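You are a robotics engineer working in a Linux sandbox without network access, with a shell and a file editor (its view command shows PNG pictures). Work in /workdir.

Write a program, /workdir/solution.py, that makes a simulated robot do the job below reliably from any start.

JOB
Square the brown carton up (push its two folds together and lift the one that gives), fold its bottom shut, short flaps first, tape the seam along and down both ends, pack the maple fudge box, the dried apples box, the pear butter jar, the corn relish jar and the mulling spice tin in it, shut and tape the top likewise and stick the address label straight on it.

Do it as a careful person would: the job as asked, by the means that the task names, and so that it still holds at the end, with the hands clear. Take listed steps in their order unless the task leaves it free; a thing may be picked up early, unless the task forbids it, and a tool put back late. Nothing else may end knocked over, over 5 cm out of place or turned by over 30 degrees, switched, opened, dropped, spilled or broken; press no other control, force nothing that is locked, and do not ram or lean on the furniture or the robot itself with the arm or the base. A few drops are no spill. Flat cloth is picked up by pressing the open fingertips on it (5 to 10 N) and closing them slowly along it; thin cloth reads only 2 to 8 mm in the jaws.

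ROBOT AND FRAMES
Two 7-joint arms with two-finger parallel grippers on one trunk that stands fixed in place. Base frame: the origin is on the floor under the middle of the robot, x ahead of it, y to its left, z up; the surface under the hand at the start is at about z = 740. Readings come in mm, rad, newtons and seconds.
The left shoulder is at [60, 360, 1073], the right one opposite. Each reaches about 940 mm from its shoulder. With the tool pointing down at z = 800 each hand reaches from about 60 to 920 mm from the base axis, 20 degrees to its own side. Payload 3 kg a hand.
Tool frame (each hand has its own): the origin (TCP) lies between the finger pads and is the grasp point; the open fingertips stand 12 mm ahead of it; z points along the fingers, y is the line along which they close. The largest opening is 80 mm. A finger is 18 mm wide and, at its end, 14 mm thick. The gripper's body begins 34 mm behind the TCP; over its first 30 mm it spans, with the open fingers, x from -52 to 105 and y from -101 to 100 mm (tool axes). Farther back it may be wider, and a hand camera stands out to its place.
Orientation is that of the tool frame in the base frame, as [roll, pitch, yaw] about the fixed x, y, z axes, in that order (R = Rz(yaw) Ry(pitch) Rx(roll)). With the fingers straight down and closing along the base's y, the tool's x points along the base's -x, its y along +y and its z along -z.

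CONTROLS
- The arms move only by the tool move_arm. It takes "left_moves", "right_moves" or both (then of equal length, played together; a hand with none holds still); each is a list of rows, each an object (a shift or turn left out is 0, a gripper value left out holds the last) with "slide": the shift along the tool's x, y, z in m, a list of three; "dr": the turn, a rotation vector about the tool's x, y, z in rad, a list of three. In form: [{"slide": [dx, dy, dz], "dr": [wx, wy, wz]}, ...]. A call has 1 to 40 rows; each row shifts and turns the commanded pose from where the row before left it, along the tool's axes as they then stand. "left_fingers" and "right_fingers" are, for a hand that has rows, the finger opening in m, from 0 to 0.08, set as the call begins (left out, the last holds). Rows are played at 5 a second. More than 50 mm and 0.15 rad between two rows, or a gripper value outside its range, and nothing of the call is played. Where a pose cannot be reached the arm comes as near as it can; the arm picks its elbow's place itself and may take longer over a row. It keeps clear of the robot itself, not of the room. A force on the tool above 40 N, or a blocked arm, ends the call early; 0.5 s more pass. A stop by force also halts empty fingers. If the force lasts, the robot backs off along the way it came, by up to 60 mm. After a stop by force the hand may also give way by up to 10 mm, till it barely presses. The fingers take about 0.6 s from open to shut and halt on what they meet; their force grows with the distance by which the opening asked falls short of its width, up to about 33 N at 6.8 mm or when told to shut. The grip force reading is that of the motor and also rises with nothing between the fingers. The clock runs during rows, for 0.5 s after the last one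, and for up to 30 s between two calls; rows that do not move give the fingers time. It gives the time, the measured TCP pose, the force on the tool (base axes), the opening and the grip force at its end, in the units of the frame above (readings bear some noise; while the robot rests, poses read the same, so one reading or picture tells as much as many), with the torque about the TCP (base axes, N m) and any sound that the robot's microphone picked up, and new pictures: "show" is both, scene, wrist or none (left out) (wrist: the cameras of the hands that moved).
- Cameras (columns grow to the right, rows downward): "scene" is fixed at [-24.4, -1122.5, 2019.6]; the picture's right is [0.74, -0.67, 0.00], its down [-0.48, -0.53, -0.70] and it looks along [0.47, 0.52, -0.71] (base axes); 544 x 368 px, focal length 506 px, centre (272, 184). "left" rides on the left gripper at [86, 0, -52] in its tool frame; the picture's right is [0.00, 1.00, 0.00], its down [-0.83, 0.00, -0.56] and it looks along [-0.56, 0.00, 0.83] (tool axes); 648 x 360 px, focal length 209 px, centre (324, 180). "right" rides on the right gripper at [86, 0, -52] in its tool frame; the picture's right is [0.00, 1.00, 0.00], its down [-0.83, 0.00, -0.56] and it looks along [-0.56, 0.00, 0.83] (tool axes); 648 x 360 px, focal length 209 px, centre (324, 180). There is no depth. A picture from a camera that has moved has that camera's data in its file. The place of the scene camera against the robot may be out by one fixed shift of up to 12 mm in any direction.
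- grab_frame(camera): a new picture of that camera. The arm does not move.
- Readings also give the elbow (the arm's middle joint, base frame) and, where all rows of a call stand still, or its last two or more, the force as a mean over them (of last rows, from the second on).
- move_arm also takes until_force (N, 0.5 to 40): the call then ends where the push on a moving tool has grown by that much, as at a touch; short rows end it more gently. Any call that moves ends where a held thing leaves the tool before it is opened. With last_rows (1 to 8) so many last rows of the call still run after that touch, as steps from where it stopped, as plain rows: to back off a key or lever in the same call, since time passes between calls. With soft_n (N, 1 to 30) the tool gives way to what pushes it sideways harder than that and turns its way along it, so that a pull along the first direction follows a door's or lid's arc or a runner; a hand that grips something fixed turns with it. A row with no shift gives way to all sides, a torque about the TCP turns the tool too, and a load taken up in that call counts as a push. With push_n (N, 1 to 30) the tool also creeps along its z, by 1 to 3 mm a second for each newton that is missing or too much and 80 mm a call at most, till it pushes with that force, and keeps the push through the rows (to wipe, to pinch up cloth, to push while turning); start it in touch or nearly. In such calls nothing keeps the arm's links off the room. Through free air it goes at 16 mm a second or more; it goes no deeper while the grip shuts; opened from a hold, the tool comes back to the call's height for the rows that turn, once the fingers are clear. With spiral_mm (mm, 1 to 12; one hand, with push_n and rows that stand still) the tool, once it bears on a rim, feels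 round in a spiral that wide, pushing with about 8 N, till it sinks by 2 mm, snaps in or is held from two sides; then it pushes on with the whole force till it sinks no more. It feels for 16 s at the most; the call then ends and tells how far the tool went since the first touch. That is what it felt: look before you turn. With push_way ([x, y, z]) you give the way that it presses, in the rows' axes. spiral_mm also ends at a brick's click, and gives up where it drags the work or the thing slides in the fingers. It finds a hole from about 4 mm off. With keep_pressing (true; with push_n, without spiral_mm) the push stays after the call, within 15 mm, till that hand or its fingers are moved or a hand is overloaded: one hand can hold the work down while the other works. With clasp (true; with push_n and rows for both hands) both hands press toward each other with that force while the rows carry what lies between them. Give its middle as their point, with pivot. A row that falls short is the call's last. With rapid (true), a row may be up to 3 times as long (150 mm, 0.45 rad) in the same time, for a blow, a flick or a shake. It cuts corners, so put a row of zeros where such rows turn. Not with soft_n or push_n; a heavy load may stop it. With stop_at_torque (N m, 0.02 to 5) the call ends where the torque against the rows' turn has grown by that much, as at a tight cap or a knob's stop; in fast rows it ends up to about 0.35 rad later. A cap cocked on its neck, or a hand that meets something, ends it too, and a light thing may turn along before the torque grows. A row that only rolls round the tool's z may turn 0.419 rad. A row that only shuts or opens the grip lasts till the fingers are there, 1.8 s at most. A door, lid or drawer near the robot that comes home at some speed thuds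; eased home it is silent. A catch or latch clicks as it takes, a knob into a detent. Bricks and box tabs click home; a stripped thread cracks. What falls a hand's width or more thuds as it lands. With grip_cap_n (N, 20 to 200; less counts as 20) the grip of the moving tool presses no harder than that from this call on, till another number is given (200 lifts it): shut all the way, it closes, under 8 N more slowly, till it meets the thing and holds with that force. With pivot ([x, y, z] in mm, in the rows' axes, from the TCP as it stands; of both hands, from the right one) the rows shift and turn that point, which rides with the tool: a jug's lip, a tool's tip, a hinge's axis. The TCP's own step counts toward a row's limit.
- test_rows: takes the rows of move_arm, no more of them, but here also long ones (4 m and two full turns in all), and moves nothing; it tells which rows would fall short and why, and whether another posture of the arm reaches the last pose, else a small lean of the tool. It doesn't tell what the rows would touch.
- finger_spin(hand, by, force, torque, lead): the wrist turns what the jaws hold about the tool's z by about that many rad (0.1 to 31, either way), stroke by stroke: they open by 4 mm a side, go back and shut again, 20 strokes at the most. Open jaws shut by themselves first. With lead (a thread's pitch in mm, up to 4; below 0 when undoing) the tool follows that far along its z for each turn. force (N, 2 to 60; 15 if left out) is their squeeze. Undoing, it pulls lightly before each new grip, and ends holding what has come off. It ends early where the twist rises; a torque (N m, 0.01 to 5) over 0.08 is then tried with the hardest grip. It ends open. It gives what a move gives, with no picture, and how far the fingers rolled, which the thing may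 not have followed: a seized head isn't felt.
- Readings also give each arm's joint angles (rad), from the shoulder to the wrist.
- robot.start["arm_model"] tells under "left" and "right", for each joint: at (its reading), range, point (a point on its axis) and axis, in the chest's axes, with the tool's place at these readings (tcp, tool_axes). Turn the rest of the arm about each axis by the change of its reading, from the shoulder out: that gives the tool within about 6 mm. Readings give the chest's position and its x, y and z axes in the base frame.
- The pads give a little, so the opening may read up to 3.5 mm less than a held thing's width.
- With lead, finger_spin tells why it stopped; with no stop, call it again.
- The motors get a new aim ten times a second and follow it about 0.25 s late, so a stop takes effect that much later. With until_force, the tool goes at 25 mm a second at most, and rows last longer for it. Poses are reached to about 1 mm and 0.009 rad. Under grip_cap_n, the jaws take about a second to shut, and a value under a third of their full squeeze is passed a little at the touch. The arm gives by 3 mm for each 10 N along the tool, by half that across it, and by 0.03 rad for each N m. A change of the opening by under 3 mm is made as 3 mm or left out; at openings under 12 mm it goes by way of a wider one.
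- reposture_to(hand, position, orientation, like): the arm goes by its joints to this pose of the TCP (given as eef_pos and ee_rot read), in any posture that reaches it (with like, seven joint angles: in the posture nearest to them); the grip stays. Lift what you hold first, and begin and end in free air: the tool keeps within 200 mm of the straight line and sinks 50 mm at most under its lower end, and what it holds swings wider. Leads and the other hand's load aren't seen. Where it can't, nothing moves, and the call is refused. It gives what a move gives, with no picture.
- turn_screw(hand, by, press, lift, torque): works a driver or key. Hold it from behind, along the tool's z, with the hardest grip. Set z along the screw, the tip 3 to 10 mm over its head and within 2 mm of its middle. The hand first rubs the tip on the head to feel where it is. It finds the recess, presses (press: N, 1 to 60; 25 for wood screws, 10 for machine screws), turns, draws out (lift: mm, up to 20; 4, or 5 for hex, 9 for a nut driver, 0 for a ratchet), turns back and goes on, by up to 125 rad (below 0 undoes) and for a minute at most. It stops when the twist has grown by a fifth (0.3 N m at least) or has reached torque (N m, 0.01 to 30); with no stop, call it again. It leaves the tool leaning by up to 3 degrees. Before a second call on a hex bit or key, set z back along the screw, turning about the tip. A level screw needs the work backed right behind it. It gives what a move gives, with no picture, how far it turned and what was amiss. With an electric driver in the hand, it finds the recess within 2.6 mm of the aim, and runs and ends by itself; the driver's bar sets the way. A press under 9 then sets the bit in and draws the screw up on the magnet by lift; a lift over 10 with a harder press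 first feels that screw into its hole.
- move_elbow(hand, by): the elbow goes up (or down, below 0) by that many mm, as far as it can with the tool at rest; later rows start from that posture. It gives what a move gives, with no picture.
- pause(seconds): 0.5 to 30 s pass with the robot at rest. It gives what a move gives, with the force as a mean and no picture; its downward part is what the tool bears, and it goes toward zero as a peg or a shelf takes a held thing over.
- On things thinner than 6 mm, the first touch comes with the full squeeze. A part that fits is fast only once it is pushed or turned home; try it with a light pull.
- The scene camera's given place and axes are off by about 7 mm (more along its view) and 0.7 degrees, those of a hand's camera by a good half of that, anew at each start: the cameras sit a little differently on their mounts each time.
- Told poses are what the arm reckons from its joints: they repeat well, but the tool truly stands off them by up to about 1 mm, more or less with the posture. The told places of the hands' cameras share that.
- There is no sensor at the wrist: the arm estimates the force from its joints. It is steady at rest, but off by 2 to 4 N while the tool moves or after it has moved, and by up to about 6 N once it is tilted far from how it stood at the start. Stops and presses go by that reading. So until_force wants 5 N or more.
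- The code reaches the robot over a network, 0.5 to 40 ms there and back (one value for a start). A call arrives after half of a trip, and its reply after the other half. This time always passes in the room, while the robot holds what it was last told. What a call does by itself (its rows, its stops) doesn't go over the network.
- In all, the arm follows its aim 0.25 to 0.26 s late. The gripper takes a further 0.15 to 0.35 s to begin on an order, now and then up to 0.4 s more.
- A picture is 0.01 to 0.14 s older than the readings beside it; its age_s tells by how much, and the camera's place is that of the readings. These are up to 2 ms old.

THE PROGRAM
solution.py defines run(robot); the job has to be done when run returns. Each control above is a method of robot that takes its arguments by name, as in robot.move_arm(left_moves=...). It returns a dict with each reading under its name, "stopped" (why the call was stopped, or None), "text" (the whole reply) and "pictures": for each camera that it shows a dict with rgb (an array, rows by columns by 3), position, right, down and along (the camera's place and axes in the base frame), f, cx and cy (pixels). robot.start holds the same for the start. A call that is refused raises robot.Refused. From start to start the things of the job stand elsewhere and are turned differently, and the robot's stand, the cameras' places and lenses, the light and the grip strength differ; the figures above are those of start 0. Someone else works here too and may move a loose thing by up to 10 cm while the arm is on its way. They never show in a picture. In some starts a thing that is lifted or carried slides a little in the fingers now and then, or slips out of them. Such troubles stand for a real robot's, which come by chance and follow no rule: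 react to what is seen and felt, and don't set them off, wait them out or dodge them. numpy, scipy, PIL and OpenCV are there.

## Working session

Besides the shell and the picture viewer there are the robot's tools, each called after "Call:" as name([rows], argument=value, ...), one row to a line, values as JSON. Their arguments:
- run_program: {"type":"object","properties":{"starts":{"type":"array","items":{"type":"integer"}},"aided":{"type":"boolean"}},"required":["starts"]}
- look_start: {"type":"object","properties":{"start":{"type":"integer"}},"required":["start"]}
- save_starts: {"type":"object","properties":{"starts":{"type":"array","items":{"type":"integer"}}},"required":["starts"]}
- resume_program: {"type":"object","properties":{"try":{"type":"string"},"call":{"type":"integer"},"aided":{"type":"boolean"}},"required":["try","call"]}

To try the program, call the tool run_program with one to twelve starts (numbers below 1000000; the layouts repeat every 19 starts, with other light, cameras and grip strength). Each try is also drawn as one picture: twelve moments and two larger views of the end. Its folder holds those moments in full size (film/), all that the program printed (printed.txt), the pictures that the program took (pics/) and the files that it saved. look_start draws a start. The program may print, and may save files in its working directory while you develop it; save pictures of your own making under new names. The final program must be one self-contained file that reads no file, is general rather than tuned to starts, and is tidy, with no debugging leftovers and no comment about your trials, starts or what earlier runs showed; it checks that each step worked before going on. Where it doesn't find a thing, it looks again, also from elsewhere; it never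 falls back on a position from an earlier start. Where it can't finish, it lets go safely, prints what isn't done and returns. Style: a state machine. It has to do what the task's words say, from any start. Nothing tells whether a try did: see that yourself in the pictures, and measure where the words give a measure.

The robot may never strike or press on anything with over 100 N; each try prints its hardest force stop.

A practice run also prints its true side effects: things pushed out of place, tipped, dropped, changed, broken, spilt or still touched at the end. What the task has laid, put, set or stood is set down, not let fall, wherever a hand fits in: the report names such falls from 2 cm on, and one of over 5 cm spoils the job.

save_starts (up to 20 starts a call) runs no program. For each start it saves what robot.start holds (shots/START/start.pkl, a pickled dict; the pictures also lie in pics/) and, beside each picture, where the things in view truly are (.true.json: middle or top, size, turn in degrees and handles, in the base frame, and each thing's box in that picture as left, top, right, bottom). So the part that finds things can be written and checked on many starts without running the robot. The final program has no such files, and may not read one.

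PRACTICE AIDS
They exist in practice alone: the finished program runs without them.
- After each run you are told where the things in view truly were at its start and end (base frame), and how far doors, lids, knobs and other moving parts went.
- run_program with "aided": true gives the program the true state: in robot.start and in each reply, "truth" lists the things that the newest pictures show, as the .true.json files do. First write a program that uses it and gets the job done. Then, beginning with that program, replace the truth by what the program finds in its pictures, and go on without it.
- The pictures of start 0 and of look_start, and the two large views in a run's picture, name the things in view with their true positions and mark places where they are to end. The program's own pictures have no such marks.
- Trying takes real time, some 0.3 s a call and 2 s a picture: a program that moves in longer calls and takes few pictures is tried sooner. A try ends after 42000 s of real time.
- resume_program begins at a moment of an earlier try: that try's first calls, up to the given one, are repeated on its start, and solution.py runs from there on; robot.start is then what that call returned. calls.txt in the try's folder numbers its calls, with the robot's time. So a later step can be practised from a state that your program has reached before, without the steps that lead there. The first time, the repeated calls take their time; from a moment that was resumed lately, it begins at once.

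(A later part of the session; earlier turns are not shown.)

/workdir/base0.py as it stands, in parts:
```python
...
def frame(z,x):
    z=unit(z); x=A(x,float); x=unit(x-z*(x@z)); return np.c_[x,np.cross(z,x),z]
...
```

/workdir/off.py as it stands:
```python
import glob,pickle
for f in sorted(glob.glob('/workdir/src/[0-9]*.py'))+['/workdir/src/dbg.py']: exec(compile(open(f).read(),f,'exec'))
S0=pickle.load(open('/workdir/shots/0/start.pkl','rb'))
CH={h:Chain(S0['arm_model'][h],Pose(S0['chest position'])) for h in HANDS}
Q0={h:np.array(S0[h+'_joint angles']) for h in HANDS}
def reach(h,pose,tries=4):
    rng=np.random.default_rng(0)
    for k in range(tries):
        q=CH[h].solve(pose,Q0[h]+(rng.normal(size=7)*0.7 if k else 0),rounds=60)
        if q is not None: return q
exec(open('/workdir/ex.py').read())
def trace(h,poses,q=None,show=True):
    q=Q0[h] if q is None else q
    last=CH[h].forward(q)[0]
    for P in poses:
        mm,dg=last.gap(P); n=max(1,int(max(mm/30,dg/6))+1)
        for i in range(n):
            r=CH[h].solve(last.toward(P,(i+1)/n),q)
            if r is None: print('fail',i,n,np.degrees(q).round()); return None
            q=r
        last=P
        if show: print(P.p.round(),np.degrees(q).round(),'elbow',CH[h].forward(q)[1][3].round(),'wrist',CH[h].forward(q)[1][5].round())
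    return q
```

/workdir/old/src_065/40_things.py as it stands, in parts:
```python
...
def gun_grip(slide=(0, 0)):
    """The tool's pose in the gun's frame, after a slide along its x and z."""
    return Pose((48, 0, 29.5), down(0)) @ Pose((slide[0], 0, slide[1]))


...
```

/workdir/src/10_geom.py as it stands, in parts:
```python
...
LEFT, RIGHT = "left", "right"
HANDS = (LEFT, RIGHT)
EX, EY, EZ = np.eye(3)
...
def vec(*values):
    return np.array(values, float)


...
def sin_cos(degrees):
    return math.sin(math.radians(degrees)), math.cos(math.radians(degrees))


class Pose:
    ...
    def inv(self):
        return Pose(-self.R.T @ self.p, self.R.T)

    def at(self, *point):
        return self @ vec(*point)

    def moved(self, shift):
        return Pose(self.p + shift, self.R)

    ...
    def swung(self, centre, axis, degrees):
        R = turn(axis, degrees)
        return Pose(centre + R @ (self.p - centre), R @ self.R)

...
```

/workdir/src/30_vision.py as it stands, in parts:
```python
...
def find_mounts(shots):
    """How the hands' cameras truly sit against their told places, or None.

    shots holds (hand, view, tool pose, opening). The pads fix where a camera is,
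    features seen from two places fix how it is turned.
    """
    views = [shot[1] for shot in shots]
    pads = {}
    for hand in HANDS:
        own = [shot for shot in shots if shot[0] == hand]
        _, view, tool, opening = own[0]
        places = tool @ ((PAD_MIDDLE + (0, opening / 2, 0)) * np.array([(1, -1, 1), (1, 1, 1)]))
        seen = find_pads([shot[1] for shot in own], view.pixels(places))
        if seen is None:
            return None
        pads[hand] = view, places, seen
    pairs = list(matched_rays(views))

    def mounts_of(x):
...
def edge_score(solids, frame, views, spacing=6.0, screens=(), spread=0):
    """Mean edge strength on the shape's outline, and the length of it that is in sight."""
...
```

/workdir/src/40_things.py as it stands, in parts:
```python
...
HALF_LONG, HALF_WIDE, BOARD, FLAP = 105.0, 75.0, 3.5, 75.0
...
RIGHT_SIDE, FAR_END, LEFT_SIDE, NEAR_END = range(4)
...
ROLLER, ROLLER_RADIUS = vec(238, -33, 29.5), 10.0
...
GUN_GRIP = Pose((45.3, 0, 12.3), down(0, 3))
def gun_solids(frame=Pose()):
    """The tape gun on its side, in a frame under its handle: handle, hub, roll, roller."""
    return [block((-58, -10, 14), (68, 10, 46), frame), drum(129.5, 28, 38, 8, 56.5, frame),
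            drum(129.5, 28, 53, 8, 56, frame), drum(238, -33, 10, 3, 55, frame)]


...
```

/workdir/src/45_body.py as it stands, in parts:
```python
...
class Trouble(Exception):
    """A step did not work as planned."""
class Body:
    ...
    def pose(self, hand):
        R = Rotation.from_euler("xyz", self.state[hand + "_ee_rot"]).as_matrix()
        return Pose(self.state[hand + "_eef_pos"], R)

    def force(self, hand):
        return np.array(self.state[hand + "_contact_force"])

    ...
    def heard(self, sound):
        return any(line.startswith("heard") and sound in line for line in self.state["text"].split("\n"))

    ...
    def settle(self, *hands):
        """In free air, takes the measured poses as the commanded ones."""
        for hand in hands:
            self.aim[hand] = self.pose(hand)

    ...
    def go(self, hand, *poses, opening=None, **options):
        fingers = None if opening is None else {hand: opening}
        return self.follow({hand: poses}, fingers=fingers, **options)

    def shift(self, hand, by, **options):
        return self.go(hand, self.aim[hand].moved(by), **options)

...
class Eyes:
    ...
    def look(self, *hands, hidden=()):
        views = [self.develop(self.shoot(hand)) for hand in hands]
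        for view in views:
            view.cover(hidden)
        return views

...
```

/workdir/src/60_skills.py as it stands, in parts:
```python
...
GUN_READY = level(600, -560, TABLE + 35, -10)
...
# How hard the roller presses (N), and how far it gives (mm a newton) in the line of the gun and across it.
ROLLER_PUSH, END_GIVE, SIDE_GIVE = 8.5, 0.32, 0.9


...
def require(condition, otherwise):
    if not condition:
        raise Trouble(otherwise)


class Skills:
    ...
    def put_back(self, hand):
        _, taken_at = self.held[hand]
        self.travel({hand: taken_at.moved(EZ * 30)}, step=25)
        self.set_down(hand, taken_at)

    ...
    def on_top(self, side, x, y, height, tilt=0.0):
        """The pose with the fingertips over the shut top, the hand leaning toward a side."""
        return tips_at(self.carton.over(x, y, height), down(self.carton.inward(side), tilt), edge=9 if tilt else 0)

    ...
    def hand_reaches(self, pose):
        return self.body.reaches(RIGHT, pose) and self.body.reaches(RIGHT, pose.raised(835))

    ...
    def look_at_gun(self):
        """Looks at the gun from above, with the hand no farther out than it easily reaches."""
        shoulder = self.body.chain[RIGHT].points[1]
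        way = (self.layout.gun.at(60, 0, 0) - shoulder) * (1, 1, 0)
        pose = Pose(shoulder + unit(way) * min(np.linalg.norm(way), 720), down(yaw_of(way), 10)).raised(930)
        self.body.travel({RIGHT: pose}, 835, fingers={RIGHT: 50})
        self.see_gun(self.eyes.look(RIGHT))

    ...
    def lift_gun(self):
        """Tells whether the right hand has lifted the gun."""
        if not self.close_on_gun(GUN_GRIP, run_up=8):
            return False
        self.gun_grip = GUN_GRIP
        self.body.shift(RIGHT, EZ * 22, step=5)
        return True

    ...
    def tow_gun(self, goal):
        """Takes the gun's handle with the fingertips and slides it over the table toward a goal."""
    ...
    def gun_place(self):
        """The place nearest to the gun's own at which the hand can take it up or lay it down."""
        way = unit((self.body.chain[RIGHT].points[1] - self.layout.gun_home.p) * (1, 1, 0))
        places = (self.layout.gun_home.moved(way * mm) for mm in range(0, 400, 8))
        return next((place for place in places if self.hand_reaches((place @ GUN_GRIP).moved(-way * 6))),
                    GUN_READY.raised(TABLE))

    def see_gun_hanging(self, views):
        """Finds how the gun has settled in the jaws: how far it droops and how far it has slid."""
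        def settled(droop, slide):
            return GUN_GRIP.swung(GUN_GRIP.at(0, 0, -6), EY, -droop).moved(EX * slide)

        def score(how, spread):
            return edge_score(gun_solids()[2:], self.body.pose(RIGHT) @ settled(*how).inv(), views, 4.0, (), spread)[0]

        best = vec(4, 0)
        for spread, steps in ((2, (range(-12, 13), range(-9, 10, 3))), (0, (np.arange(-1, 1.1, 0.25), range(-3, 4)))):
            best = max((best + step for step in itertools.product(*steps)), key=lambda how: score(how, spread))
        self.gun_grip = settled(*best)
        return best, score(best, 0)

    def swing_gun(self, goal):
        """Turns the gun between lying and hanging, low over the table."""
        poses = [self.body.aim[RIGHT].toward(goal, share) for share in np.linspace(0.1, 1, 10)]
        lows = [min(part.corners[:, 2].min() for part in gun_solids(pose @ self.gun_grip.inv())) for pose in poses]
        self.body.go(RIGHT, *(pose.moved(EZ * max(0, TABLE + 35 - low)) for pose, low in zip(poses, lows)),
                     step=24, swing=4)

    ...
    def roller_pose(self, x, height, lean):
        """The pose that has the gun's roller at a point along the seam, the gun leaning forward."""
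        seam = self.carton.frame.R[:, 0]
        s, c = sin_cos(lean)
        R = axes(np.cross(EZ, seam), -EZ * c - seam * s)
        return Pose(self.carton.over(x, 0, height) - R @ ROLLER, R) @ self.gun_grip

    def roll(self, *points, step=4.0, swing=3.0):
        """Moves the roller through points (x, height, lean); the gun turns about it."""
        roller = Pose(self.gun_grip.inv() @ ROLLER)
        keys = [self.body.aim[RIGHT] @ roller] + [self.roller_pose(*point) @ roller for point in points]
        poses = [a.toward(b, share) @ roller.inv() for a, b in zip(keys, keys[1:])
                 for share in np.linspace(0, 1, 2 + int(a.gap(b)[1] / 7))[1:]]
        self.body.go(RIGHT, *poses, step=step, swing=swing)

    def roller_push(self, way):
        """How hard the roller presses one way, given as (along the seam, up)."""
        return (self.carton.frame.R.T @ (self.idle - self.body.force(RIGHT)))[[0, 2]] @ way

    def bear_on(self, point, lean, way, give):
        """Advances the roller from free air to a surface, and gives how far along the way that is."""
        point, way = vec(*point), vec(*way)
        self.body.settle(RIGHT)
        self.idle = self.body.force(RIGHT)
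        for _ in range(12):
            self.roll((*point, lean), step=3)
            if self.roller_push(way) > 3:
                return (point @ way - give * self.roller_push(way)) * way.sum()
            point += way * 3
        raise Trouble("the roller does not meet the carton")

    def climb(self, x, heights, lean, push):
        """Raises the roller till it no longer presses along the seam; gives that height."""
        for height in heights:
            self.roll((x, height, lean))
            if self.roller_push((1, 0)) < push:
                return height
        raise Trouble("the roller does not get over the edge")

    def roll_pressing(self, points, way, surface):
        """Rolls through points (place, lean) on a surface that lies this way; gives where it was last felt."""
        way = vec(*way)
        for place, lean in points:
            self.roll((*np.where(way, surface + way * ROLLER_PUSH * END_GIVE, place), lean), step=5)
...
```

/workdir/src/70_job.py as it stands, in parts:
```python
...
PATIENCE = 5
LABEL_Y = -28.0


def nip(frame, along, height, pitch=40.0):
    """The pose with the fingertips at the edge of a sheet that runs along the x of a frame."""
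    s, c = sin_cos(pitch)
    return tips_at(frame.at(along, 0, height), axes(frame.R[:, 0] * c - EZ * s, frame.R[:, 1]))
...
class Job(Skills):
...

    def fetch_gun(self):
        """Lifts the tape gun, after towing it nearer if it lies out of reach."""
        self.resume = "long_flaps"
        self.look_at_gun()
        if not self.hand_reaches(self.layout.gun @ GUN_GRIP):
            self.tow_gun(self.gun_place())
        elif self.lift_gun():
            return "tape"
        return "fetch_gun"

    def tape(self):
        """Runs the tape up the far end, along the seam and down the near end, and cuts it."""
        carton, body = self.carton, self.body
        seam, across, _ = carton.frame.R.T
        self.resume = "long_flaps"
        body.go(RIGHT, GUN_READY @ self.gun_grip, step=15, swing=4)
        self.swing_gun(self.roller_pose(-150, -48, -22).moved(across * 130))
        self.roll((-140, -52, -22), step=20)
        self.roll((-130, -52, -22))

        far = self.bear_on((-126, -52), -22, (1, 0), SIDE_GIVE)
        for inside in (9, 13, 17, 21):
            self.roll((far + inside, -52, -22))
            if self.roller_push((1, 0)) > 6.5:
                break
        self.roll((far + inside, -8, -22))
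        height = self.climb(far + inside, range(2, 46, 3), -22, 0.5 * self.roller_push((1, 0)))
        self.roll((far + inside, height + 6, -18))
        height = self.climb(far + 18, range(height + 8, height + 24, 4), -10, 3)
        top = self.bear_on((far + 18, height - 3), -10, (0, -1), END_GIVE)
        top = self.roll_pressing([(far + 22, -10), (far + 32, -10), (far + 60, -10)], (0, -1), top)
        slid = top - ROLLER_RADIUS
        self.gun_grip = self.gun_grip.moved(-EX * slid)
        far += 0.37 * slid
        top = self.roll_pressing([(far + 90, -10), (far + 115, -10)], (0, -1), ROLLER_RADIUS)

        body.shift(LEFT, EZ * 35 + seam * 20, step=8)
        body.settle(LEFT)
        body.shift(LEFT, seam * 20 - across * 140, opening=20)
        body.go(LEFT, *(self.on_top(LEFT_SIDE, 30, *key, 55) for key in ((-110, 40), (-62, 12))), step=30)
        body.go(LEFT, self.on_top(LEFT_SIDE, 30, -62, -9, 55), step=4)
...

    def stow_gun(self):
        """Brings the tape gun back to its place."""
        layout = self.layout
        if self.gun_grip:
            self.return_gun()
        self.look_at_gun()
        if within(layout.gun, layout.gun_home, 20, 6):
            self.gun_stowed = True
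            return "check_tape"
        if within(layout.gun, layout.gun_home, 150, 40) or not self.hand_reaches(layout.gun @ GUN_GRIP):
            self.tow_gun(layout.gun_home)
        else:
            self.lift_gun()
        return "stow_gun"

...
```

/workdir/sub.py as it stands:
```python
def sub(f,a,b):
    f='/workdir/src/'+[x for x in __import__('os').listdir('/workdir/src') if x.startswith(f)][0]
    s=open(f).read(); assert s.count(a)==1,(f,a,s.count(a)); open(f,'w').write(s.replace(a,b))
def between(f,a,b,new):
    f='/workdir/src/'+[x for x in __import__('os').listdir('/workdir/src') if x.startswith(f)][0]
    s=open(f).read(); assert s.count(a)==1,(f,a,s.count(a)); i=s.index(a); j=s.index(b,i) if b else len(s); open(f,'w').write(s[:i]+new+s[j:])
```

```bash
cd /workdir && cat src/40_things.py
```

```text
# ---------------------------------------------------------------- the things of the job

# A colour is its tones against the wood, from shade to glare, and how far they may stray.
YELLOW = [(-0.15, 0.07, -0.45), (0.15, 0.0, -0.38)], (0.22, 0.10, 0.13)
GREEN = [(-0.40, -0.68, -0.15), (0.0, -0.55, -0.15)], (0.35, 0.20, 0.20)
GOLD = [(-0.5, 0.0, -0.38), (-0.05, -0.06, -0.30), (0.32, -0.13, -0.14)], (0.22, 0.09, 0.10)
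SILVER = [(-0.2, -0.19, 0.30), (0.2, -0.20, 0.33), (0.55, -0.21, 0.38)], (0.22, 0.10, 0.12)
WHITE = [(0.35, -0.19, 0.35)], (0.28, 0.10, 0.13)
MAROON = [(-1.25, 0.52, 0.30), (-0.85, 0.38, 0.32), (-0.5, 0.19, 0.36)], (0.28, 0.17, 0.13)
RED = [(-0.45, 0.85, 0.27)], (0.40, 0.28, 0.20)
TIMBER = [(0.0, 0.0, 0.0)], (0.60, 0.10, 0.13)

HALF_LONG, HALF_WIDE, BOARD, FLAP = 105.0, 75.0, 3.5, 75.0
LONG_HINGE, SHORT_HINGE = 55.6, 52.0
STRAIGHT, SHUT = (0, 0, 0, 0), (90, 90, 90, 90)
RIGHT_SIDE, FAR_END, LEFT_SIDE, NEAR_END = range(4)

LABEL_LONG, LABEL_WIDE, LABEL_HIGH = 114.0, 76.0, 75.0
ROLLER, ROLLER_RADIUS = vec(238, -33, 29.5), 10.0
# The tool's pose in the gun's frame. The handle and the roll bear on the palm, which steadies the gun.
GUN_GRIP = Pose((45.3, 0, 12.3), down(0, 3))


def gun_solids(frame=Pose()):
    """The tape gun on its side, in a frame under its handle: handle, hub, roll, roller."""
    return [block((-58, -10, 14), (68, 10, 46), frame), drum(129.5, 28, 38, 8, 56.5, frame),
            drum(129.5, 28, 53, 8, 56, frame), drum(238, -33, 10, 3, 55, frame)]


def feeder_solids(frame=Pose()):
    """The label and its feeder, in a frame under the label's free end."""
    half = LABEL_WIDE / 2
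    return [block((0, -half, LABEL_HIGH - 0.3), (LABEL_LONG, half, LABEL_HIGH), frame),
            block((23, -59, 0), (141, 59, LABEL_HIGH - 1), frame)]


class Shape(collections.namedtuple("Shape", "kind length width height colour")):
    """A box, a standing drum or a lying drum (a roll), in a frame on the table under its middle."""

    def bounds(self, frame=Pose()):
        if self.kind == "drum":
            return [drum(0, 0, self.width / 2, 0, self.height, frame)]
        half = vec(self.length, self.width, 0) / 2
        return [block(-half, half + (0, 0, self.height), frame)]

    def solids(self, frame=Pose()):
        if self.kind != "roll":
            return self.bounds(frame)
        axis = frame @ Pose(EZ * self.height / 2, turn(EX, 90))
        return [drum(0, 0, self.height / 2, -self.width / 2, self.width / 2, axis)]

    def toppled(self):
        """The other ways in which the thing may come to lie."""
        _, length, width, height, colour = self
        if self.kind == "box":
            return [Shape("box", length, height, width, colour), Shape("box", width, height, length, colour)]
        return [Shape("roll", width, height, width, None), self._replace(colour=None)]


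class Good:
    """One of the things to be packed."""

    def __init__(self, name, *shape):
        self.name = name
        self.upright = self.shape = Shape(*shape)
        self.frame = None
        self.packed = self.fallen = False

    def solids(self, frame=None):
        return self.shape.bounds(frame or self.frame)


def the_goods():
    return [Good("maple fudge box", "box", 85, 48, 36, YELLOW),
            Good("dried apples box", "box", 75, 50, 44, GREEN),
            Good("mulling spice tin", "drum", 54, 54, 40, MAROON),
            Good("corn relish jar", "drum", 48, 48, 47, SILVER),
            Good("pear butter jar", "drum", 48, 48, 47, GOLD)]


def carton_solids(frame, skew, upper, lower):
    """Four walls, four upper and four lower flaps, round the z of a frame in their middle.

    Sides come in the order +y, -x, -y, +x; a flap is straight at 0 and shut at 90 degrees.
    """
    a, b = EX * HALF_LONG, heading(skew) * HALF_WIDE
    walls, flaps = [], {1: [], -1: []}
    for k, (middle, way) in enumerate(((b, -a), (-a, -b), (-b, a), (a, b))):
        half, hinge = np.linalg.norm(way), SHORT_HINGE if k % 2 else LONG_HINGE
        side = frame @ level(*middle, yaw_of(way))
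        walls.append(block((-half, -BOARD, -hinge), (half, 0, hinge), side))
        for up, angle in ((1, upper[k]), (-1, lower[k])):
            fold = side @ Pose((0, -BOARD / 2, up * hinge), turn(EX, -up * angle))
            flaps[up].append(block((3 - half, -BOARD / 2, 0), (half - 3, BOARD / 2, up * FLAP), fold))
    return walls + flaps[1] + flaps[-1]


def lying_solids(opened):
    """The carton on its front wall, in a frame under that wall's middle, x toward the far fold."""
    middle = vec(0, 0, BOARD) + HALF_WIDE * turn(EY, -opened)[:, 0]
    return carton_solids(Pose(middle, np.column_stack([-EX, -EZ, -EY])), opened, STRAIGHT, STRAIGHT)


class Carton:
    """The standing carton; its frame is on the table under it, x along the seam toward the robot."""

    def __init__(self, frame, skew):
        self.frame, self.skew = frame, skew
        self.upper, self.lower = list(STRAIGHT), STRAIGHT

    @property
    def middle(self):
        return LONG_HINGE + (FLAP if self.lower == STRAIGHT else BOARD / 2)

    @property
    def top(self):
        """The height of the shut long flaps over the table."""
        return self.middle + LONG_HINGE + BOARD / 2

    @property
    def upper_end(self):
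        return "top" if self.lower == SHUT else "bottom"

    def solids(self, frame=Pose()):
        return carton_solids(frame @ Pose(EZ * self.middle), self.skew, self.upper, self.lower)

    def over(self, x, y, height=0.0):
        """A point given from the middle of the shut top."""
        return self.frame.at(x, y, self.top + height)

    def inward(self, side):
        """The yaw that points from a side to the middle."""
        return self.frame.yaw - 90 + 90 * side

    def on_flap(self, side, angle, radius, along=0.0, face=1):
        """A point on the outer (1) or inner (-1) face of an upper flap, were it at this angle."""
        s, c = sin_cos(angle)
        reach, hinge = (HALF_LONG, SHORT_HINGE) if side % 2 else (HALF_WIDE, LONG_HINGE)
        out = reach + BOARD / 2 - radius * s + face * BOARD / 2 * c
        up = self.middle + hinge + radius * c + face * BOARD / 2 * s
        return self.frame.at(along, 0, up) - heading(self.inward(side)) * out

    def flap_support(self, views, side, angle, spread):
        """How well an upper flap's edges would show at this angle."""
        trial = copy.copy(self)
        trial.upper = self.upper[:side] + [angle] + self.upper[side + 1:]
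        others = trial.solids()
        flap = others.pop(4 + side)
        score, length = edge_score([flap], self.frame, views, 8.0, others, spread)
        return score * length / (length + 150)

    def measure(self, views, reach, flaps, skews):
        """Fits the place, the skew and the flaps {side: (low, high)}; gives the fit's score."""
        self.frame, _ = fit(self.solids(), self.frame, views, reach, 6 + reach / 5, 10.0)
        for spread, step in ((1, 3.0), (0, 1.0)):
            for side, (low, high) in flaps.items():
                if not spread:
                    low, high = self.upper[side] - 3, self.upper[side] + 3
                self.upper[side] = max(np.arange(low, high + 0.1, step),
                                       key=lambda angle: self.flap_support(views, side, angle, spread))
            found = []
            for self.skew in self.skew + step * np.array(skews):
                found.append((*fit(self.solids(), self.frame, views, 0, 2, 10.0, keep=1), self.skew))
            self.frame, score, self.skew = max(found, key=lambda result: result[1])
        return score

    def tape_shown(self, views):
        """The shares of the seam and of the two ends below it that differ from the board beside them."""
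        seam, depths = self.frame.R[:, 0], range(-12, -40, -3)
        runs = [(EZ, [(x, 0) for x in range(-95, 96, 10)])]
        runs += [(seam * end, [((HALF_LONG + BOARD) * end, depth) for depth in depths]) for end in (-1, 1)]
        shares = []
        for normal, line in runs:
            grid = np.array([[self.over(x, y, height) for x, height in line] for y in (-45, -10, 10, 45)])
            taped = np.zeros(len(line), bool)
            for view in views:
                if unit(view.frame.p - grid.mean((0, 1))) @ normal > 0.15:
                    contrast = np.tensordot(vec(-1, 1, 1, -1) / 2, view.read(view.tones(), grid), 1)
                    differs = np.linalg.norm(contrast * (0.25, 1, 0.5), axis=1) > 0.05
                    taped |= differs & view.read(view.free, grid).all(0)
            shares.append(taped.mean())
        return shares

    def find_label(self, views):
        """The frame under the middle of a label on the top, in the carton's own, or None."""
        half = vec(LABEL_LONG, LABEL_WIDE, 0) / 2
        sheet = [block(EZ * (self.top - 0.3) - half, EZ * self.top + half)]
        x, y, _ = self.frame.p
        _, frame = find_shape(views, sheet, sheet, WHITE, (x - 70, x + 70, y - 70, y + 70),
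                              self.frame.yaw + np.arange(-30, 31, 3.0))
        return frame and self.frame.inv() @ frame


# ---------------------------------------------------------------- finding them

def likeness(tones, colour):
    """How much tones look like a colour; the colour None stands for anything but wood."""
    if colour is None:
        return 1 - likeness(tones, TIMBER) ** 0.5
    samples, stray = map(np.float32, colour)
    return np.exp(-0.5 * np.min([(((tones - sample) / stray) ** 2).sum(-1) for sample in samples], 0))


def colour_map(views, colour, grid):
    """How much the points of a grid look like a colour, and in how many views they show."""
    sight = np.array([view.read(view.free, grid) > 0 for view in views])
    like = np.array([view.read(likeness(view.tones(), colour), grid) for view in views])
    return (like * sight).sum(0) / np.maximum(sight.sum(0), 1), sight.sum(0)


def colour_places(views, faces, colour, area, yaws, taken=(), keep=3):
    """Where in an area (x0, x1, y0, y1) the tops of these solids match a colour: (match, frame)."""
    cell = 2.0
    reach = max(np.linalg.norm(face.corners[:, :2], axis=1).max() for face in faces) + 12
    rim = math.ceil(reach / cell)
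    xs, ys = (np.arange(low - rim * cell, high + rim * cell, cell) for low, high in (area[:2], area[2:]))
    top = max(face.corners[:, 2].max() for face in faces)
    grid = table_grid(xs, ys, TABLE + top)
    like = colour_map(views, colour, grid)[0].astype(np.float32)
    for solid in taken:
        like[solid.distance(grid * (1, 1, 0) + (0, 0, solid.corners[:, 2].mean())) < 2] = 0
    local = table_grid(*[np.arange(-rim, rim + 1) * cell] * 2, 0)
    scores = []
    for yaw in yaws:
        spots = local @ turn(EZ, yaw)
        outside = np.min([(spots @ face.normals[:-2].T - face.offsets[:-2]).max(-1) for face in faces], 0)
        inner, band = outside < -1, (outside > 3) & (outside < 10)
        scores.append(cv2.filter2D(like, -1, inner / inner.sum() - 0.8 * band / band.sum()))
    best, which = np.max(scores, 0)[rim:-rim, rim:-rim], np.argmax(scores, 0)[rim:-rim, rim:-rim]
    peaks = np.argwhere((best == ndimage.maximum_filter(best, 15)) & (best > 0.15))
    peaks = sorted(peaks, key=lambda p: -best[p[0], p[1]])[:keep]
    return [(best[i, j], level(xs[i + rim], ys[j + rim], TABLE, yaws[which[i, j]])) for i, j in peaks]


def find_shape(views, solids, faces, colour, area, yaws, taken=()):
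    """A thing known by its shape and the colour of some top faces: (sureness, frame or None)."""
    found = [(0.9, None)]
    for match, frame in colour_places(views, faces, colour, area, yaws, taken):
        swing = yaws[1] - yaws[0] if len(yaws) > 1 else 0
        frame, score = fit(solids, frame, views, 3 if colour else 12, swing if colour else 45 * bool(swing), keep=1)
        if score > 0.38:
            found.append((match + score, frame))
    return max(found, key=lambda pair: pair[0])


def find_good(views, shape, area, taken=()):
    yaws = [0] if shape.kind == "drum" else np.arange(-90, 90, 7.5)
    return find_shape(views, shape.solids(), shape.bounds(), shape.colour, area, yaws, taken)


def find_gun(views, area):
    return find_shape(views, gun_solids(), gun_solids()[:2], RED, area, np.arange(-180, 180, 5.0))[1]


def find_label(views, area):
    """The frame under the label's free end, x along the label, or None."""
    middle = Pose((LABEL_LONG / 2, 0, 0))
    sheet = [block((-LABEL_LONG / 2, -LABEL_WIDE / 2, 0), (LABEL_LONG / 2, LABEL_WIDE / 2, LABEL_HIGH))]
    found = [fit(feeder_solids(), frame @ level(0, 0, 0, half_turn) @ middle.inv(), views, 15, 8)
             for _, frame in colour_places(views, sheet, WHITE, area, np.arange(-90, 90, 6.0), keep=2)
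             for half_turn in (0, 180)]
    frame, score = max(found, key=lambda pair: pair[1], default=(None, 0))
    return fit(feeder_solids()[:1], frame, views, 3, 2, keep=1)[0] if score > 0.5 else None


def find_flat_carton(views, area):
    """Looks for the two dark slots of the flat carton, then for its edges."""
    xs, ys = np.arange(area[0] - 140, area[1] + 140, 2.0), np.arange(area[2] - 140, area[3] + 140, 2.0)
    grid = table_grid(xs, ys, TABLE + 3 * BOARD)
    wood, sight = colour_map(views, TIMBER, grid)
    dark = np.max([view.read(-view.tones()[..., 0] * view.free, grid) for view in views], 0)
    lines = np.clip(cv2.morphologyEx(dark, cv2.MORPH_TOPHAT, np.ones((9, 9), np.uint8)), 0, 0.8)
    local = table_grid(*[np.arange(-70, 71) * 2.0] * 2, 0)
    places = []
    for yaw in np.arange(-180, 0, 2.0):
        x, y, _ = np.abs(np.moveaxis(local @ turn(EZ, yaw), 2, 0))
        slots, board = (x < 3) & (y > 58) & (y < 128), (x < 100) & (y < 120) & (x > 12)
        score = cv2.filter2D(lines, -1, slots / slots.sum() - board / board.sum())
        score *= cv2.filter2D(wood.astype(np.float32), -1, board / board.sum())
        i, j = np.unravel_index(score[70:-70, 70:-70].argmax(), (len(xs) - 140, len(ys) - 140))
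        places.append((score[i + 70, j + 70], level(xs[i + 70], ys[j + 70], TABLE, yaw)))
    slot = Pose((HALF_LONG - 2 * HALF_WIDE, 0, 0))
    found = [fit(lying_solids(2), frame @ level(0, 0, 0, half_turn) @ slot, views, 9, 2, 10, keep=2)
             for _, frame in sorted(places, key=lambda pair: -pair[0])[:2] for half_turn in (0, 180)]
    frame, score = max(found, key=lambda pair: pair[1])
    return frame if score > 0.3 else None


def find_lying_carton(views, frame, angles, reach):
    """The carton lying near a frame, opened by one of these angles: (frame, angle, score)."""
    found = [(*fit(lying_solids(angle), frame, views, reach, 3 + reach / 9, 10.0, keep=3), angle) for angle in angles]
    frame, _, angle = max(found, key=lambda result: result[1])
    found = [(*fit(lying_solids(angle + more), frame, views, 3, 1, 10.0, keep=1), angle + more)
             for more in (-2, -1, 0, 1, 2)]
    frame, score, angle = max(found, key=lambda result: result[1])
    return frame, angle, score


def find_table_edges(views):
    """The x of the table's front edge and the y of its left edge."""
    xs, ys = np.arange(400, 960, 2.0), np.arange(-700, 700, 2.0)
    grid = table_grid(xs, ys, TABLE)
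    bare = np.zeros(grid.shape[:2])
    for view in views:
        _, red, blue = np.moveaxis(view.read(view.tones(), grid), 2, 0)
        bare += np.where((red < -0.13) & (blue > 0.22), 1, -0.5) * (view.read(view.free, grid) > 0)
    off = np.sign(bare)
    front = np.cumsum(off[:, (ys > -500) & (ys < 250)].sum(1))
    left = np.cumsum(off[xs > xs[front.argmax()]].sum(0)[::-1])
    return xs[front.argmax()] + 1, ys[::-1][left.argmax()] - 1
```

```bash
cd /workdir && cat h_start.py; cat rl.sh; cat sub.py; ./rl.sh 083_start46 2>/dev/null | tail -60; cat offline.py
```

```text
def HOOK(job):
    s, body, carton = job, job.body, job.carton
    try:
        s.draw_along(LEFT, level(626, -100, TABLE, 147))
        s.see_carton(s.eyes.look(LEFT))
        seam, across, _ = carton.frame.R.T
        body.go(RIGHT, GUN_READY @ s.gun_grip, step=15, swing=4)
        s.swing_gun(s.roller_pose(-90, 40, -10).moved(across * 130))
        for key in ((-90, 40, -10), (-50, 30, -10), (-20, 30, -20), (-60, 30, -35)):
            s.roll(key, step=20)
            s.see_gun_hanging(s.eyes.look(LEFT))
        L = -50
        s.roll((-135, 30, L), (-134, -52, L), step=15)
        s.roll((-130, -52, L))
        body.settle(RIGHT); s.idle = body.force(RIGHT)
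        for x in range(-124, -100, 2):
            s.roll((x, -52, L))
            if s.roller_push((1, 0)) > 6: break
        for h in (-40, -25, -10, -4):
            s.roll((x, h, L))
        s.roll((x - 12, -4, L), (x - 12, 30, L), (-50, 30, -10), step=10)
        s.see_gun_hanging(s.eyes.look(LEFT))
    except Trouble as t: print(t)
    open("seen.bin", "wb").write(pack_obj(RECORDS))
    job.state = None
#!/bin/bash
# rl.sh run : the roller's log in short
python3 - "$1" <<'P'
import sys,glob,re
w0=None;out='';pre=''
for l in open(sorted(glob.glob('/workdir/runs/%s*/log.txt'%sys.argv[1]))[0]):
    if l.startswith('== tape'): out+='\nTAPE'; w0=None
    m=re.search(r'^  #\d+ t=\d+ R.* w([\d.]+) (.*)',l)
    if m:
        w=float(m.group(1)); h=re.search(r'heard: ([a-z, ]*)',l); pre=('{%s}'%h.group(1).strip() if h else '')
    if l.startswith(' > roll'):
        v=[float(x) for x in re.findall(r'-?[\d.]+',l)]
        out+=' [%g %g %g]%.1f,%.1f%s%s'%(round(v[0]),round(v[1]),round(v[2]),v[3],v[4],' w%.1f'%w if w0 is None or abs(w-w0)>0.15 else '',pre)
        if w0 is None or abs(w-w0)>0.15: w0=w
    if 'tape_shown' in l: out+='\n'+l.strip()
print(out)
P
def sub(f,a,b):
    f='/workdir/src/'+[x for x in __import__('os').listdir('/workdir/src') if x.startswith(f)][0]
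    s=open(f).read(); assert s.count(a)==1,(f,a,s.count(a)); open(f,'w').write(s.replace(a,b))
def between(f,a,b,new):
    f='/workdir/src/'+[x for x in __import__('os').listdir('/workdir/src') if x.startswith(f)][0]
    s=open(f).read(); assert s.count(a)==1,(f,a,s.count(a)); i=s.index(a); j=s.index(b,i) if b else len(s); open(f,'w').write(s[:i]+new+s[j:])
 [-90 40 -10]3.3,-6.2 w22.0 [-50 30 -10]2.6,-5.8 [-20 30 -20]2.7,-4.7 [-60 30 -35]1.8,-5.1 [-134 -52 -50]2.1,-4.8 [-130 -52 -50]2.2,-4.9 [-124 -52 -50]2.8,0.1 [-122 -52 -50]5.3,0.3 [-120 -52 -50]7.2,0.4 [-120 -40 -50]4.4,-0.2 w22.2{rip} [-120 -25 -50]3.6,0.1{rip} [-120 -10 -50]3.8,0.3 [-120 -4 -50]3.0,0.2 [-50 30 -10]0.1,-0.7 w22.0
"""runs the job on a stand-in robot with perfect perception; tells reach and clearances"""
import glob,pickle,sys,time
from dev import truth0
for f in sorted(glob.glob('/workdir/src/[0-9]*.py')): exec(compile(open(f).read(),f,'exec'))
np.set_printoptions(precision=0,suppress=True,linewidth=200)
S0=pickle.load(open('/workdir/shots/0/start.pkl','rb'))
CH={h:Chain(S0['arm_model'][h],Pose(S0['chest position'])) for h in HANDS}
Q0={h:np.array(S0[h+'_joint angles']) for h in HANDS}
src=open('/workdir/fake.py').read(); exec(src[src.index('def _parts'):src.index('def log_call')].replace("print(s.n,s.tag,","(fails or bad or s.loud) and print(' ',s.n,s.tag,").replace("print(s.n,'repose',None if q is None else np.degrees(q).round()); ",""))
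Fake.loud=False
class Never(Exception): pass
Fake.Refused=Never
EDGE={0:(540,350),1:(540,350),8:(540,300),9:(540,300),11:(540,300),10:(540,350),13:(590,450),17:(590,450),12:(540,450),15:(540,450),18:(540,450)}
def require(c,m): pass
Eyes.look=lambda s,*h,**k:[]
Eyes.shoot=lambda s,h:None
Body.heard=lambda s,x:True
for n in ('see_good','see_label','see_carton','see_gun','holds'): setattr(Skills,n,lambda *a,**k:True)
Skills.see_lying=lambda s,v,a,r=0:(setattr(s,'opened',75 if a[0]>40 else 23 if len(a)>1 else a[0]),True)[1]
Skills.roller_lag=lambda s:vec(0,-3.3)
Carton.tape_shown=lambda s,v:[1]
Carton.find_label=lambda s,v:Pose()
Skills.bear_on=lambda s,p,lean,way,lag:(lambda q:(s.roll((*q,lean)),q)[1])(vec(-109.5,p[1]) if way[0]>0 else vec(112,p[1]) if way[0]<0 else vec(p[0],6.7))
def draw_out(s,good,hand,pose,shift,_d=Skills.draw_out): _d(s,good,hand,pose,shift); good.frame=good.frame.moved(shift/2)
Skills.draw_out=draw_out
_grip=Body.grip
Body.grip=lambda s,h,o,**k:_grip(s,h,47 if k.get('grip_cap_n')==20 else o,**k)
def simulate(i,limit=3,loud=(),GUN=None):
    T=truth0(i); fr=lambda n:level(*T[n]['centre'][:2],740,T[n]['yaw'])
    r=Fake(); r.limit=limit; job=Job(r); goods=the_goods()
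    for g in goods: g.frame=fr(g.name)
    r.tag='survey'
    for st in STATIONS[:3]: job.visit(st)
    L=job.layout=Layout(job.body,EDGE.get(i,(540,400)),fr('address label')@level(0,0,0,90)@Pose((-57,0,0)),GUN or level(*[(720,-690,740,10),(770,-740,740,0),(660,-620,740,25)][i%3]),fr('brown carton'),goods)
    print('LAYOUT',i,L.work_site.p[:2]); job.state='clear'
    while job.state:
        r.tag=job.state; r.loud=job.state in loud
        r.obst={'table':(Pose(),(L.front,-1000,700),(1200,L.left,740)),'feeder':(L.label,(0,-59,0),(141,59,75))}
        if job.state in('drag','square','stand'): del r.obst['table']
        if job.state in('label',): del r.obst['feeder']
        if job.state not in('clear','pack'):
            for g in goods:
                if not g.packed: r.obst[g.name[:3]]=(g.frame,(-g.shape.length/2,-g.shape.width/2,0),(g.shape.length/2,g.shape.width/2,g.shape.height))
        r.obst['card']=(Pose((950,-320,740),turn(EY,20)),(0,-220,0),(10,220,300))
        r.held={}
        if job.state in('tape','stow_gun') and job.gun_grip:
            r.held[RIGHT]=job.gun_grip.inv()@np.vstack([p.wire for p in gun_solids()[1:3]])
            c=job.carton; r.obst['carton']=(c.frame,(-108,-78,0),(108,78,c.top))
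        job.step()
        if job.troubles: break
    print('   t',round(r.t),'calls',r.n)
```

```bash
cd /workdir && cp -r src src_bak_0620 && cat > /tmp/ed.py <<'EOF'
import sys; sys.path.insert(0,'/workdir')
from sub import *
between('60','    def see_gun_hanging','    def swing_gun','''    def see_gun_hanging(self, views):
        """Finds how the gun has settled in the jaws: how far it droops and how far it has slid."""
        def settled(droop, slide):
            return GUN_GRIP.swung(GUN_GRIP.at(0, 0, -6), EY, -droop).moved(-EX * slide)

        def score(how, spread):
            return edge_score(gun_solids()[2:], self.body.pose(RIGHT) @ settled(*how).inv(), views, 4.0, (), spread)[0]

        best = vec(0, 0)
        for spread, steps in ((2, (range(-6, 18), range(-3, 25, 3))), (0, (np.arange(-1, 1.1, 0.25), range(-2, 3)))):
            best = max((best + step for step in itertools.product(*steps)), key=lambda how: score(how, spread))
        self.gun_grip = settled(*best)
        return best, score(best, 0)

''')
between('60','    def bear_on',None,'''    def bear_on(self, point, lean, way, give):
        """Advances the roller from free air to a surface, and gives how far along the way that is."""
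        point, way = vec(*point), vec(*way)
        self.body.settle(RIGHT)
        self.idle = self.body.force(RIGHT)
        for _ in range(12):
            self.roll((*point, lean), step=3)
            if self.roller_push(way) > 3:
                return (point @ way - give * self.roller_push(way)) * way.sum()
            point += way * 3
        raise Trouble("the roller does not meet the carton")

    def roll_pressing(self, keys, depth):
        """Rolls through keys (x, height, lean, facing), as much deeper as the push needs; gives that depth.

        At x and height the roller would just touch, and facing is the angle under the seam in which it presses.
        """
        for x, height, lean, facing in keys:
            s, c = sin_cos(facing)
            self.roll((x + c * depth, height - s * depth, lean), step=5)
            require(self.roller_push((s, c)) < ROLLER_PUSH, "the roller is caught")
            depth += 0.8 * END_GIVE * (ROLLER_PUSH - self.roller_push((c, -s)))
        return depth
''')
sub('60','''ROLLER_PUSH, END_GIVE, SIDE_GIVE = 8.5, 0.32, 0.9
''','''ROLLER_PUSH, END_GIVE, SIDE_GIVE = 8.5, 0.32, 0.8
''')
between('70','    def fetch_gun','    def stow_gun','''    def fetch_gun(self):
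        """Lifts the tape gun, after towing it nearer if it lies out of reach, and lets it hang beside the carton."""
        self.resume = "long_flaps"
        self.look_at_gun()
        if not self.hand_reaches(self.layout.gun @ GUN_GRIP):
            self.tow_gun(self.gun_place())
        elif self.lift_gun():
            self.body.go(RIGHT, GUN_READY @ self.gun_grip, step=15, swing=4)
            self.swing_gun(self.roller_pose(*GUN_SHOWN).moved(self.carton.frame.R[:, 1] * 130))
            return "start_tape"
        return "fetch_gun"

    def start_tape(self):
        """Sets the roller on the far end and rolls the tape up it, listening whether it comes off the roll."""
        self.resume = "long_flaps"
        self.roll(GUN_SHOWN, step=20)
        self.see_gun_hanging(self.eyes.look(LEFT))
        self.roll((-140, 30, FAR_LEAN), (-140, -LEG, FAR_LEAN), step=15)
        self.roll((-134, -LEG, FAR_LEAN))
        touch = self.bear_on((-130, -LEG), FAR_LEAN, (1, 0), SIDE_GIVE)
        self.roll((touch + 7, -LEG, FAR_LEAN), step=2)
        self.gun_grip = self.gun_grip.moved(-EX * (touch + ROLLER_OUT) / sin_cos(FAR_LEAN)[0])
        self.roll((7 - ROLLER_OUT, -8, FAR_LEAN))
        if self.body.heard("rip"):
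            return "run_tape"
        self.roll((-140, -8, FAR_LEAN), (-140, 30, FAR_LEAN), step=10)
        require(self.visits["start_tape"] % 3, "the tape does not come off the roll")
        return "start_tape"

    def run_tape(self):
        """Runs the tape over the far edge, along the seam and down the near end, and cuts it."""
        body, top, usual = self.body, ROLLER_RADIUS, ROLLER_PUSH * END_GIVE
        seam, across, _ = self.carton.frame.R.T
        self.resume = "long_flaps"
        edge = [(15 - ROLLER_OUT - 15 * sin_cos(facing)[1], top - 15 + 15 * sin_cos(facing)[0], lean, facing)
                for facing, lean in ((20, FAR_LEAN), (45, FAR_LEAN), (65, -45), (85, -30))]
        stretch = [(x, top, lean, 90) for x, lean in ((-95, -20), (-85, -10), (-60, -10))]
        slid = usual - self.roll_pressing(edge + stretch, 4.5)
        self.gun_grip = self.gun_grip.moved(-EX * slid)
        near = ROLLER_OUT - slid * sin_cos(FAR_LEAN)[0]
        depth = self.roll_pressing([(x, top, -10, 90) for x in (-30, -4)], usual)

        body.shift(LEFT, EZ * 35 + seam * 20, step=8)
        body.settle(LEFT)
        body.shift(LEFT, seam * 20 - across * 140, opening=20)
        body.go(LEFT, *(self.on_top(LEFT_SIDE, 30, *key, 55) for key in ((-110, 40), (-62, 12))), step=30)
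        body.go(LEFT, self.on_top(LEFT_SIDE, 30, -62, -9, 55), step=4)

        stretch = [(near - x, top, lean, 90) for x, lean in ((100, -5), (80, 0), (55, 8), (35, 14), (20, 20))]
        depth = self.roll_pressing(stretch, depth)
        self.roll((near - 6, top - depth, 30), (near + 5, 2, 45), (near + 7, -6, 65), (near + 7, -8, 86))
        near = self.bear_on((near + 3, -8), 86, (-1, 0), END_GIVE)
        near += usual - self.roll_pressing([(near, height, 86, 180) for height in (-12, -22, -38, -56)], usual)
        self.roll((near - 6, -56, 52))
        for lean in (44, 39, 35, 31, 27):
            self.roll((near - 6 + (44 - lean) * 0.3, -56, lean), swing=2)
            if body.heard("snap"):
                return "stow_gun"
        raise Trouble("the tape has not been cut")

''')
sub('70','''LABEL_Y = -28.0
''','''LABEL_Y = -28.0
# Where the roller is (x, height, lean) when the left camera looks at the gun.
GUN_SHOWN = (-70, 38, -10)
# How far the tape goes down the far end, the gun's lean there, and the roller's x when it touches an end.
LEG, FAR_LEAN, ROLLER_OUT = 52.0, -56.0, HALF_LONG + BOARD + ROLLER_RADIUS
''')
sub('60','''        for hand in HANDS:
            if hand in self.held:
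                self.put_back(hand)''','''        for hand in (RIGHT, LEFT):
            if hand in self.held:
                self.put_back(hand)''')
EOF
python3 /tmp/ed.py && sed -n 1,200p fake.py | cut -c1-260; grep -n "def hand_solids" -A22 src/30_vision.py
```

```text
"""offline stand-in for the robot: traces the rows by IK, tells reach and clearances"""
exec(open('/workdir/off.py').read())
import itertools
def _parts(w):
    h=w/2
    return [((-10,h,-12),(10,h+15,12)),((-10,-h-15,-12),(10,-h,12)),((-10,h,-37),(10,h+26,-12)),((-10,-h-26,-37),(10,-h,-12)),
      ((-17,-102,-58),(17,102,-37)),((-25,-102,-80),(25,102,-58)),((-31,-102,-102),(31,102,-80)),((-52,-15,-82),(-28,15,-48)),((75,-16,-88),(112,16,-52)),((30,-16,-106),(100,16,-80))]
PN=['tip','tip','fing','fing','body1','body2','body3','black','cam','bracket']
def _pts(lo,hi,s=9):
    ax=[np.linspace(a,b,max(2,int((b-a)/s)+1)) for a,b in zip(lo,hi)]
    g=np.array(list(itertools.product(*ax))); on=((g==lo)|(g==hi)).any(1); return g[on]
_C={}
def hand_pts(w):
    w=round(w)
    if w not in _C:
        ps=[_pts(np.array(a,float),np.array(b,float)) for a,b in _parts(w)]
        _C[w]=(np.vstack(ps),np.concatenate([[n]*len(p) for n,p in zip(PN,ps)]))
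    return _C[w]
def boxd(P,lo,hi):
    d=np.maximum(np.array(lo)-P,P-np.array(hi)); return np.linalg.norm(np.maximum(d,0),axis=1)+np.minimum(d.max(1),0)
def balls(h,q):
    T,pt,ax=CH[h].forward(q); out=[]
    for z in (-140,-170,-205,-235): out.append((T.at(0,0,z),46 if z>-150 else 52,'wrist'))
    out.append((pt[5],62,'j6'))
    el=pt[3]
    for s in np.linspace(0.15,1,7): out.append((pt[5]+(el-pt[5])*s,58+12*s,'fore'))
    for s in np.linspace(0.2,1,4): out.append((el+(pt[0]-el)*s,72,'upper'))
    return out
class Fake:
    Refused=Exception
    def __init__(s,q=None,w=(80,80)):
        s.q=dict(q or Q0); s.w=dict(zip(HANDS,w)); s.cmd={h:CH[h].forward(s.q[h])[0] for h in HANDS}; s.n=0; s.t=0
        s.obst={}; s.held={}; s.tag=''; s.limit=12
        s.start=dict(s.reply(),arm_model=S0['arm_model']); s.start['chest position']=S0['chest position']
    def reply(s):
        r={'stopped':None,'text':'','time_s':s.t,'pictures':{c:None for c in ('left','right','scene')}}
        for h in HANDS:
            r[h+'_eef_pos']=s.cmd[h].p; r[h+'_ee_rot']=Rotation.from_matrix(s.cmd[h].R).as_euler('xyz'); r[h+'_contact_force']=np.zeros(3); r[h+'_width']=s.w[h]; r[h+'_joint angles']=s.q[h]
        return r
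    def check(s,worst):
        def note(k,d): worst[k]=min(worst.get(k,1e9),d)
        W={}; Bl={h:balls(h,s.q[h]) for h in HANDS}
        for h in HANDS:
            p,n=hand_pts(s.w[h]); 
            if h in s.held: p=np.vstack([p,s.held[h]]); n=np.concatenate([n,['held']*len(s.held[h])])
            W[h]=(s.cmd[h]@p,n)
        for h,o in ((LEFT,RIGHT),(RIGHT,LEFT)):
            P,n=W[h]; Q=s.cmd[o].inv()@P
            if np.linalg.norm(s.cmd[h].p-s.cmd[o].p)<600:
                for (lo,hi),m in zip(_parts(s.w[o]),PN):
                    d=boxd(Q,lo,hi); i=d.argmin(); note('%s%s-%s%s'%(h[0].upper(),n[i],o[0].upper(),m),d[i])
            for c,r,m in Bl[o]:
                d=np.linalg.norm(P-c,axis=1)-r; i=d.argmin(); note('%s%s-%s%s'%(h[0].upper(),n[i],o[0].upper(),m),d[i])
            for name,(F,lo,hi) in s.obst.items():
                k=~np.isin(n,['tip']); d=boxd(F.inv()@P[k],lo,hi); i=d.argmin(); note('%s%s-%s'%(h[0].upper(),n[k][i],name),d[i])
                for c,r,m in Bl[h]: note('%s%s-%s'%(h[0].upper(),m,name),boxd((F.inv()@c)[None],lo,hi)[0]-r)
        for c,r,m in Bl[LEFT]:
            for c2,r2,m2 in Bl[RIGHT]: note('L%s-R%s'%(m,m2),np.linalg.norm(c-c2)-r-r2)
    def move_arm(s,**k):
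        s.n+=1; worst={}; fails=[]
        n=len(k.get('left_moves') or k.get('right_moves'))
        for h in HANDS:
            if h+'_fingers' in k: s.w[h]=k[h+'_fingers']*1000
        for i in range(n):
            for h in HANDS:
                if h+'_moves' in k:
                    r=k[h+'_moves'][i]; s.cmd[h]=s.cmd[h]@Pose(np.array(r['slide'])*1000,Rotation.from_rotvec(r['dr']).as_matrix())
                    q=CH[h].solve(s.cmd[h],s.q[h])
                    if q is None: fails.append(h[0].upper()+str(i))
                    else: s.q[h]=q
            s.check(worst)
        s.t+=n*0.2+0.5
        bad=sorted((d,k) for k,d in worst.items() if d<s.limit)[:5]
        print(s.n,s.tag,' '.join('%s%s'%(h[0].upper(),np.degrees(s.q[h]).round().astype(int).tolist()) for h in HANDS if h+'_moves' in k).replace(', ',' '),('UNREACH %s..%s/%d'%(fails[0],fails[-1],n)) if fails else '',' '.join('%s:%d'%(k,d) for d,k in bad))
        return s.reply()
    def reposture_to(s,hand,position,orientation,like):
        s.n+=1; P=Pose(position,Rotation.from_euler('xyz',orientation).as_matrix()); q=CH[hand].solve(P,like,rounds=100)
        print(s.n,'repose',None if q is None else np.degrees(q).round()); s.q[hand]=q; s.cmd[hand]=P; return s.reply()
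    def grab_frame(s,camera): return s.reply()
    def pause(s,seconds): return s.reply()
def log_call(*a): pass
def log_picture(*a): pass
def tell(*a): pass
def where(*a): pass
def say(*a): pass
TABLE=(Pose(),(540,-1000,700),(1200,450,740))
75:def hand_solids(opening, frame=Pose()):
76-    """The gripper: pads, fingers, body, the box on its back and the camera."""
77-    half = opening / 2
78-    parts = [((-10, s * half, -12), (10, s * (half + 15), 12)) for s in (1, -1)]
79-    parts += [((-11, s * half, -25), (11, s * (half + 21), -12)) for s in (1, -1)]
80-    parts += [((-11, s * half, -38), (11, s * (half + 28), -25)) for s in (1, -1)]
81-    parts += [((-18, -102, -58), (18, 102, -36)), ((-31, -102, -102), (31, 102, -58)),
82-              ((-52, -15, -82), (-28, 15, -48)), ((75, -16, -106), (112, 16, -52))]
83-    return [block(low, high, frame) for low, high in parts]
84-
85-
86-# ---------------------------------------------------------------- pictures
87-
88-WOOD = vec(205, 155, 95)
89-WAYS = 12
90-
91-
92-class View:
93-    """One picture, with the place of its camera."""
94-
95-    def __init__(self, picture, mount=Pose(), gain=1.0):
96-        R = np.column_stack([picture[key] for key in ("right", "down", "along")])
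97-        self.frame = Pose(picture["position"], Rotation.from_matrix(R).as_matrix()) @ mount
```

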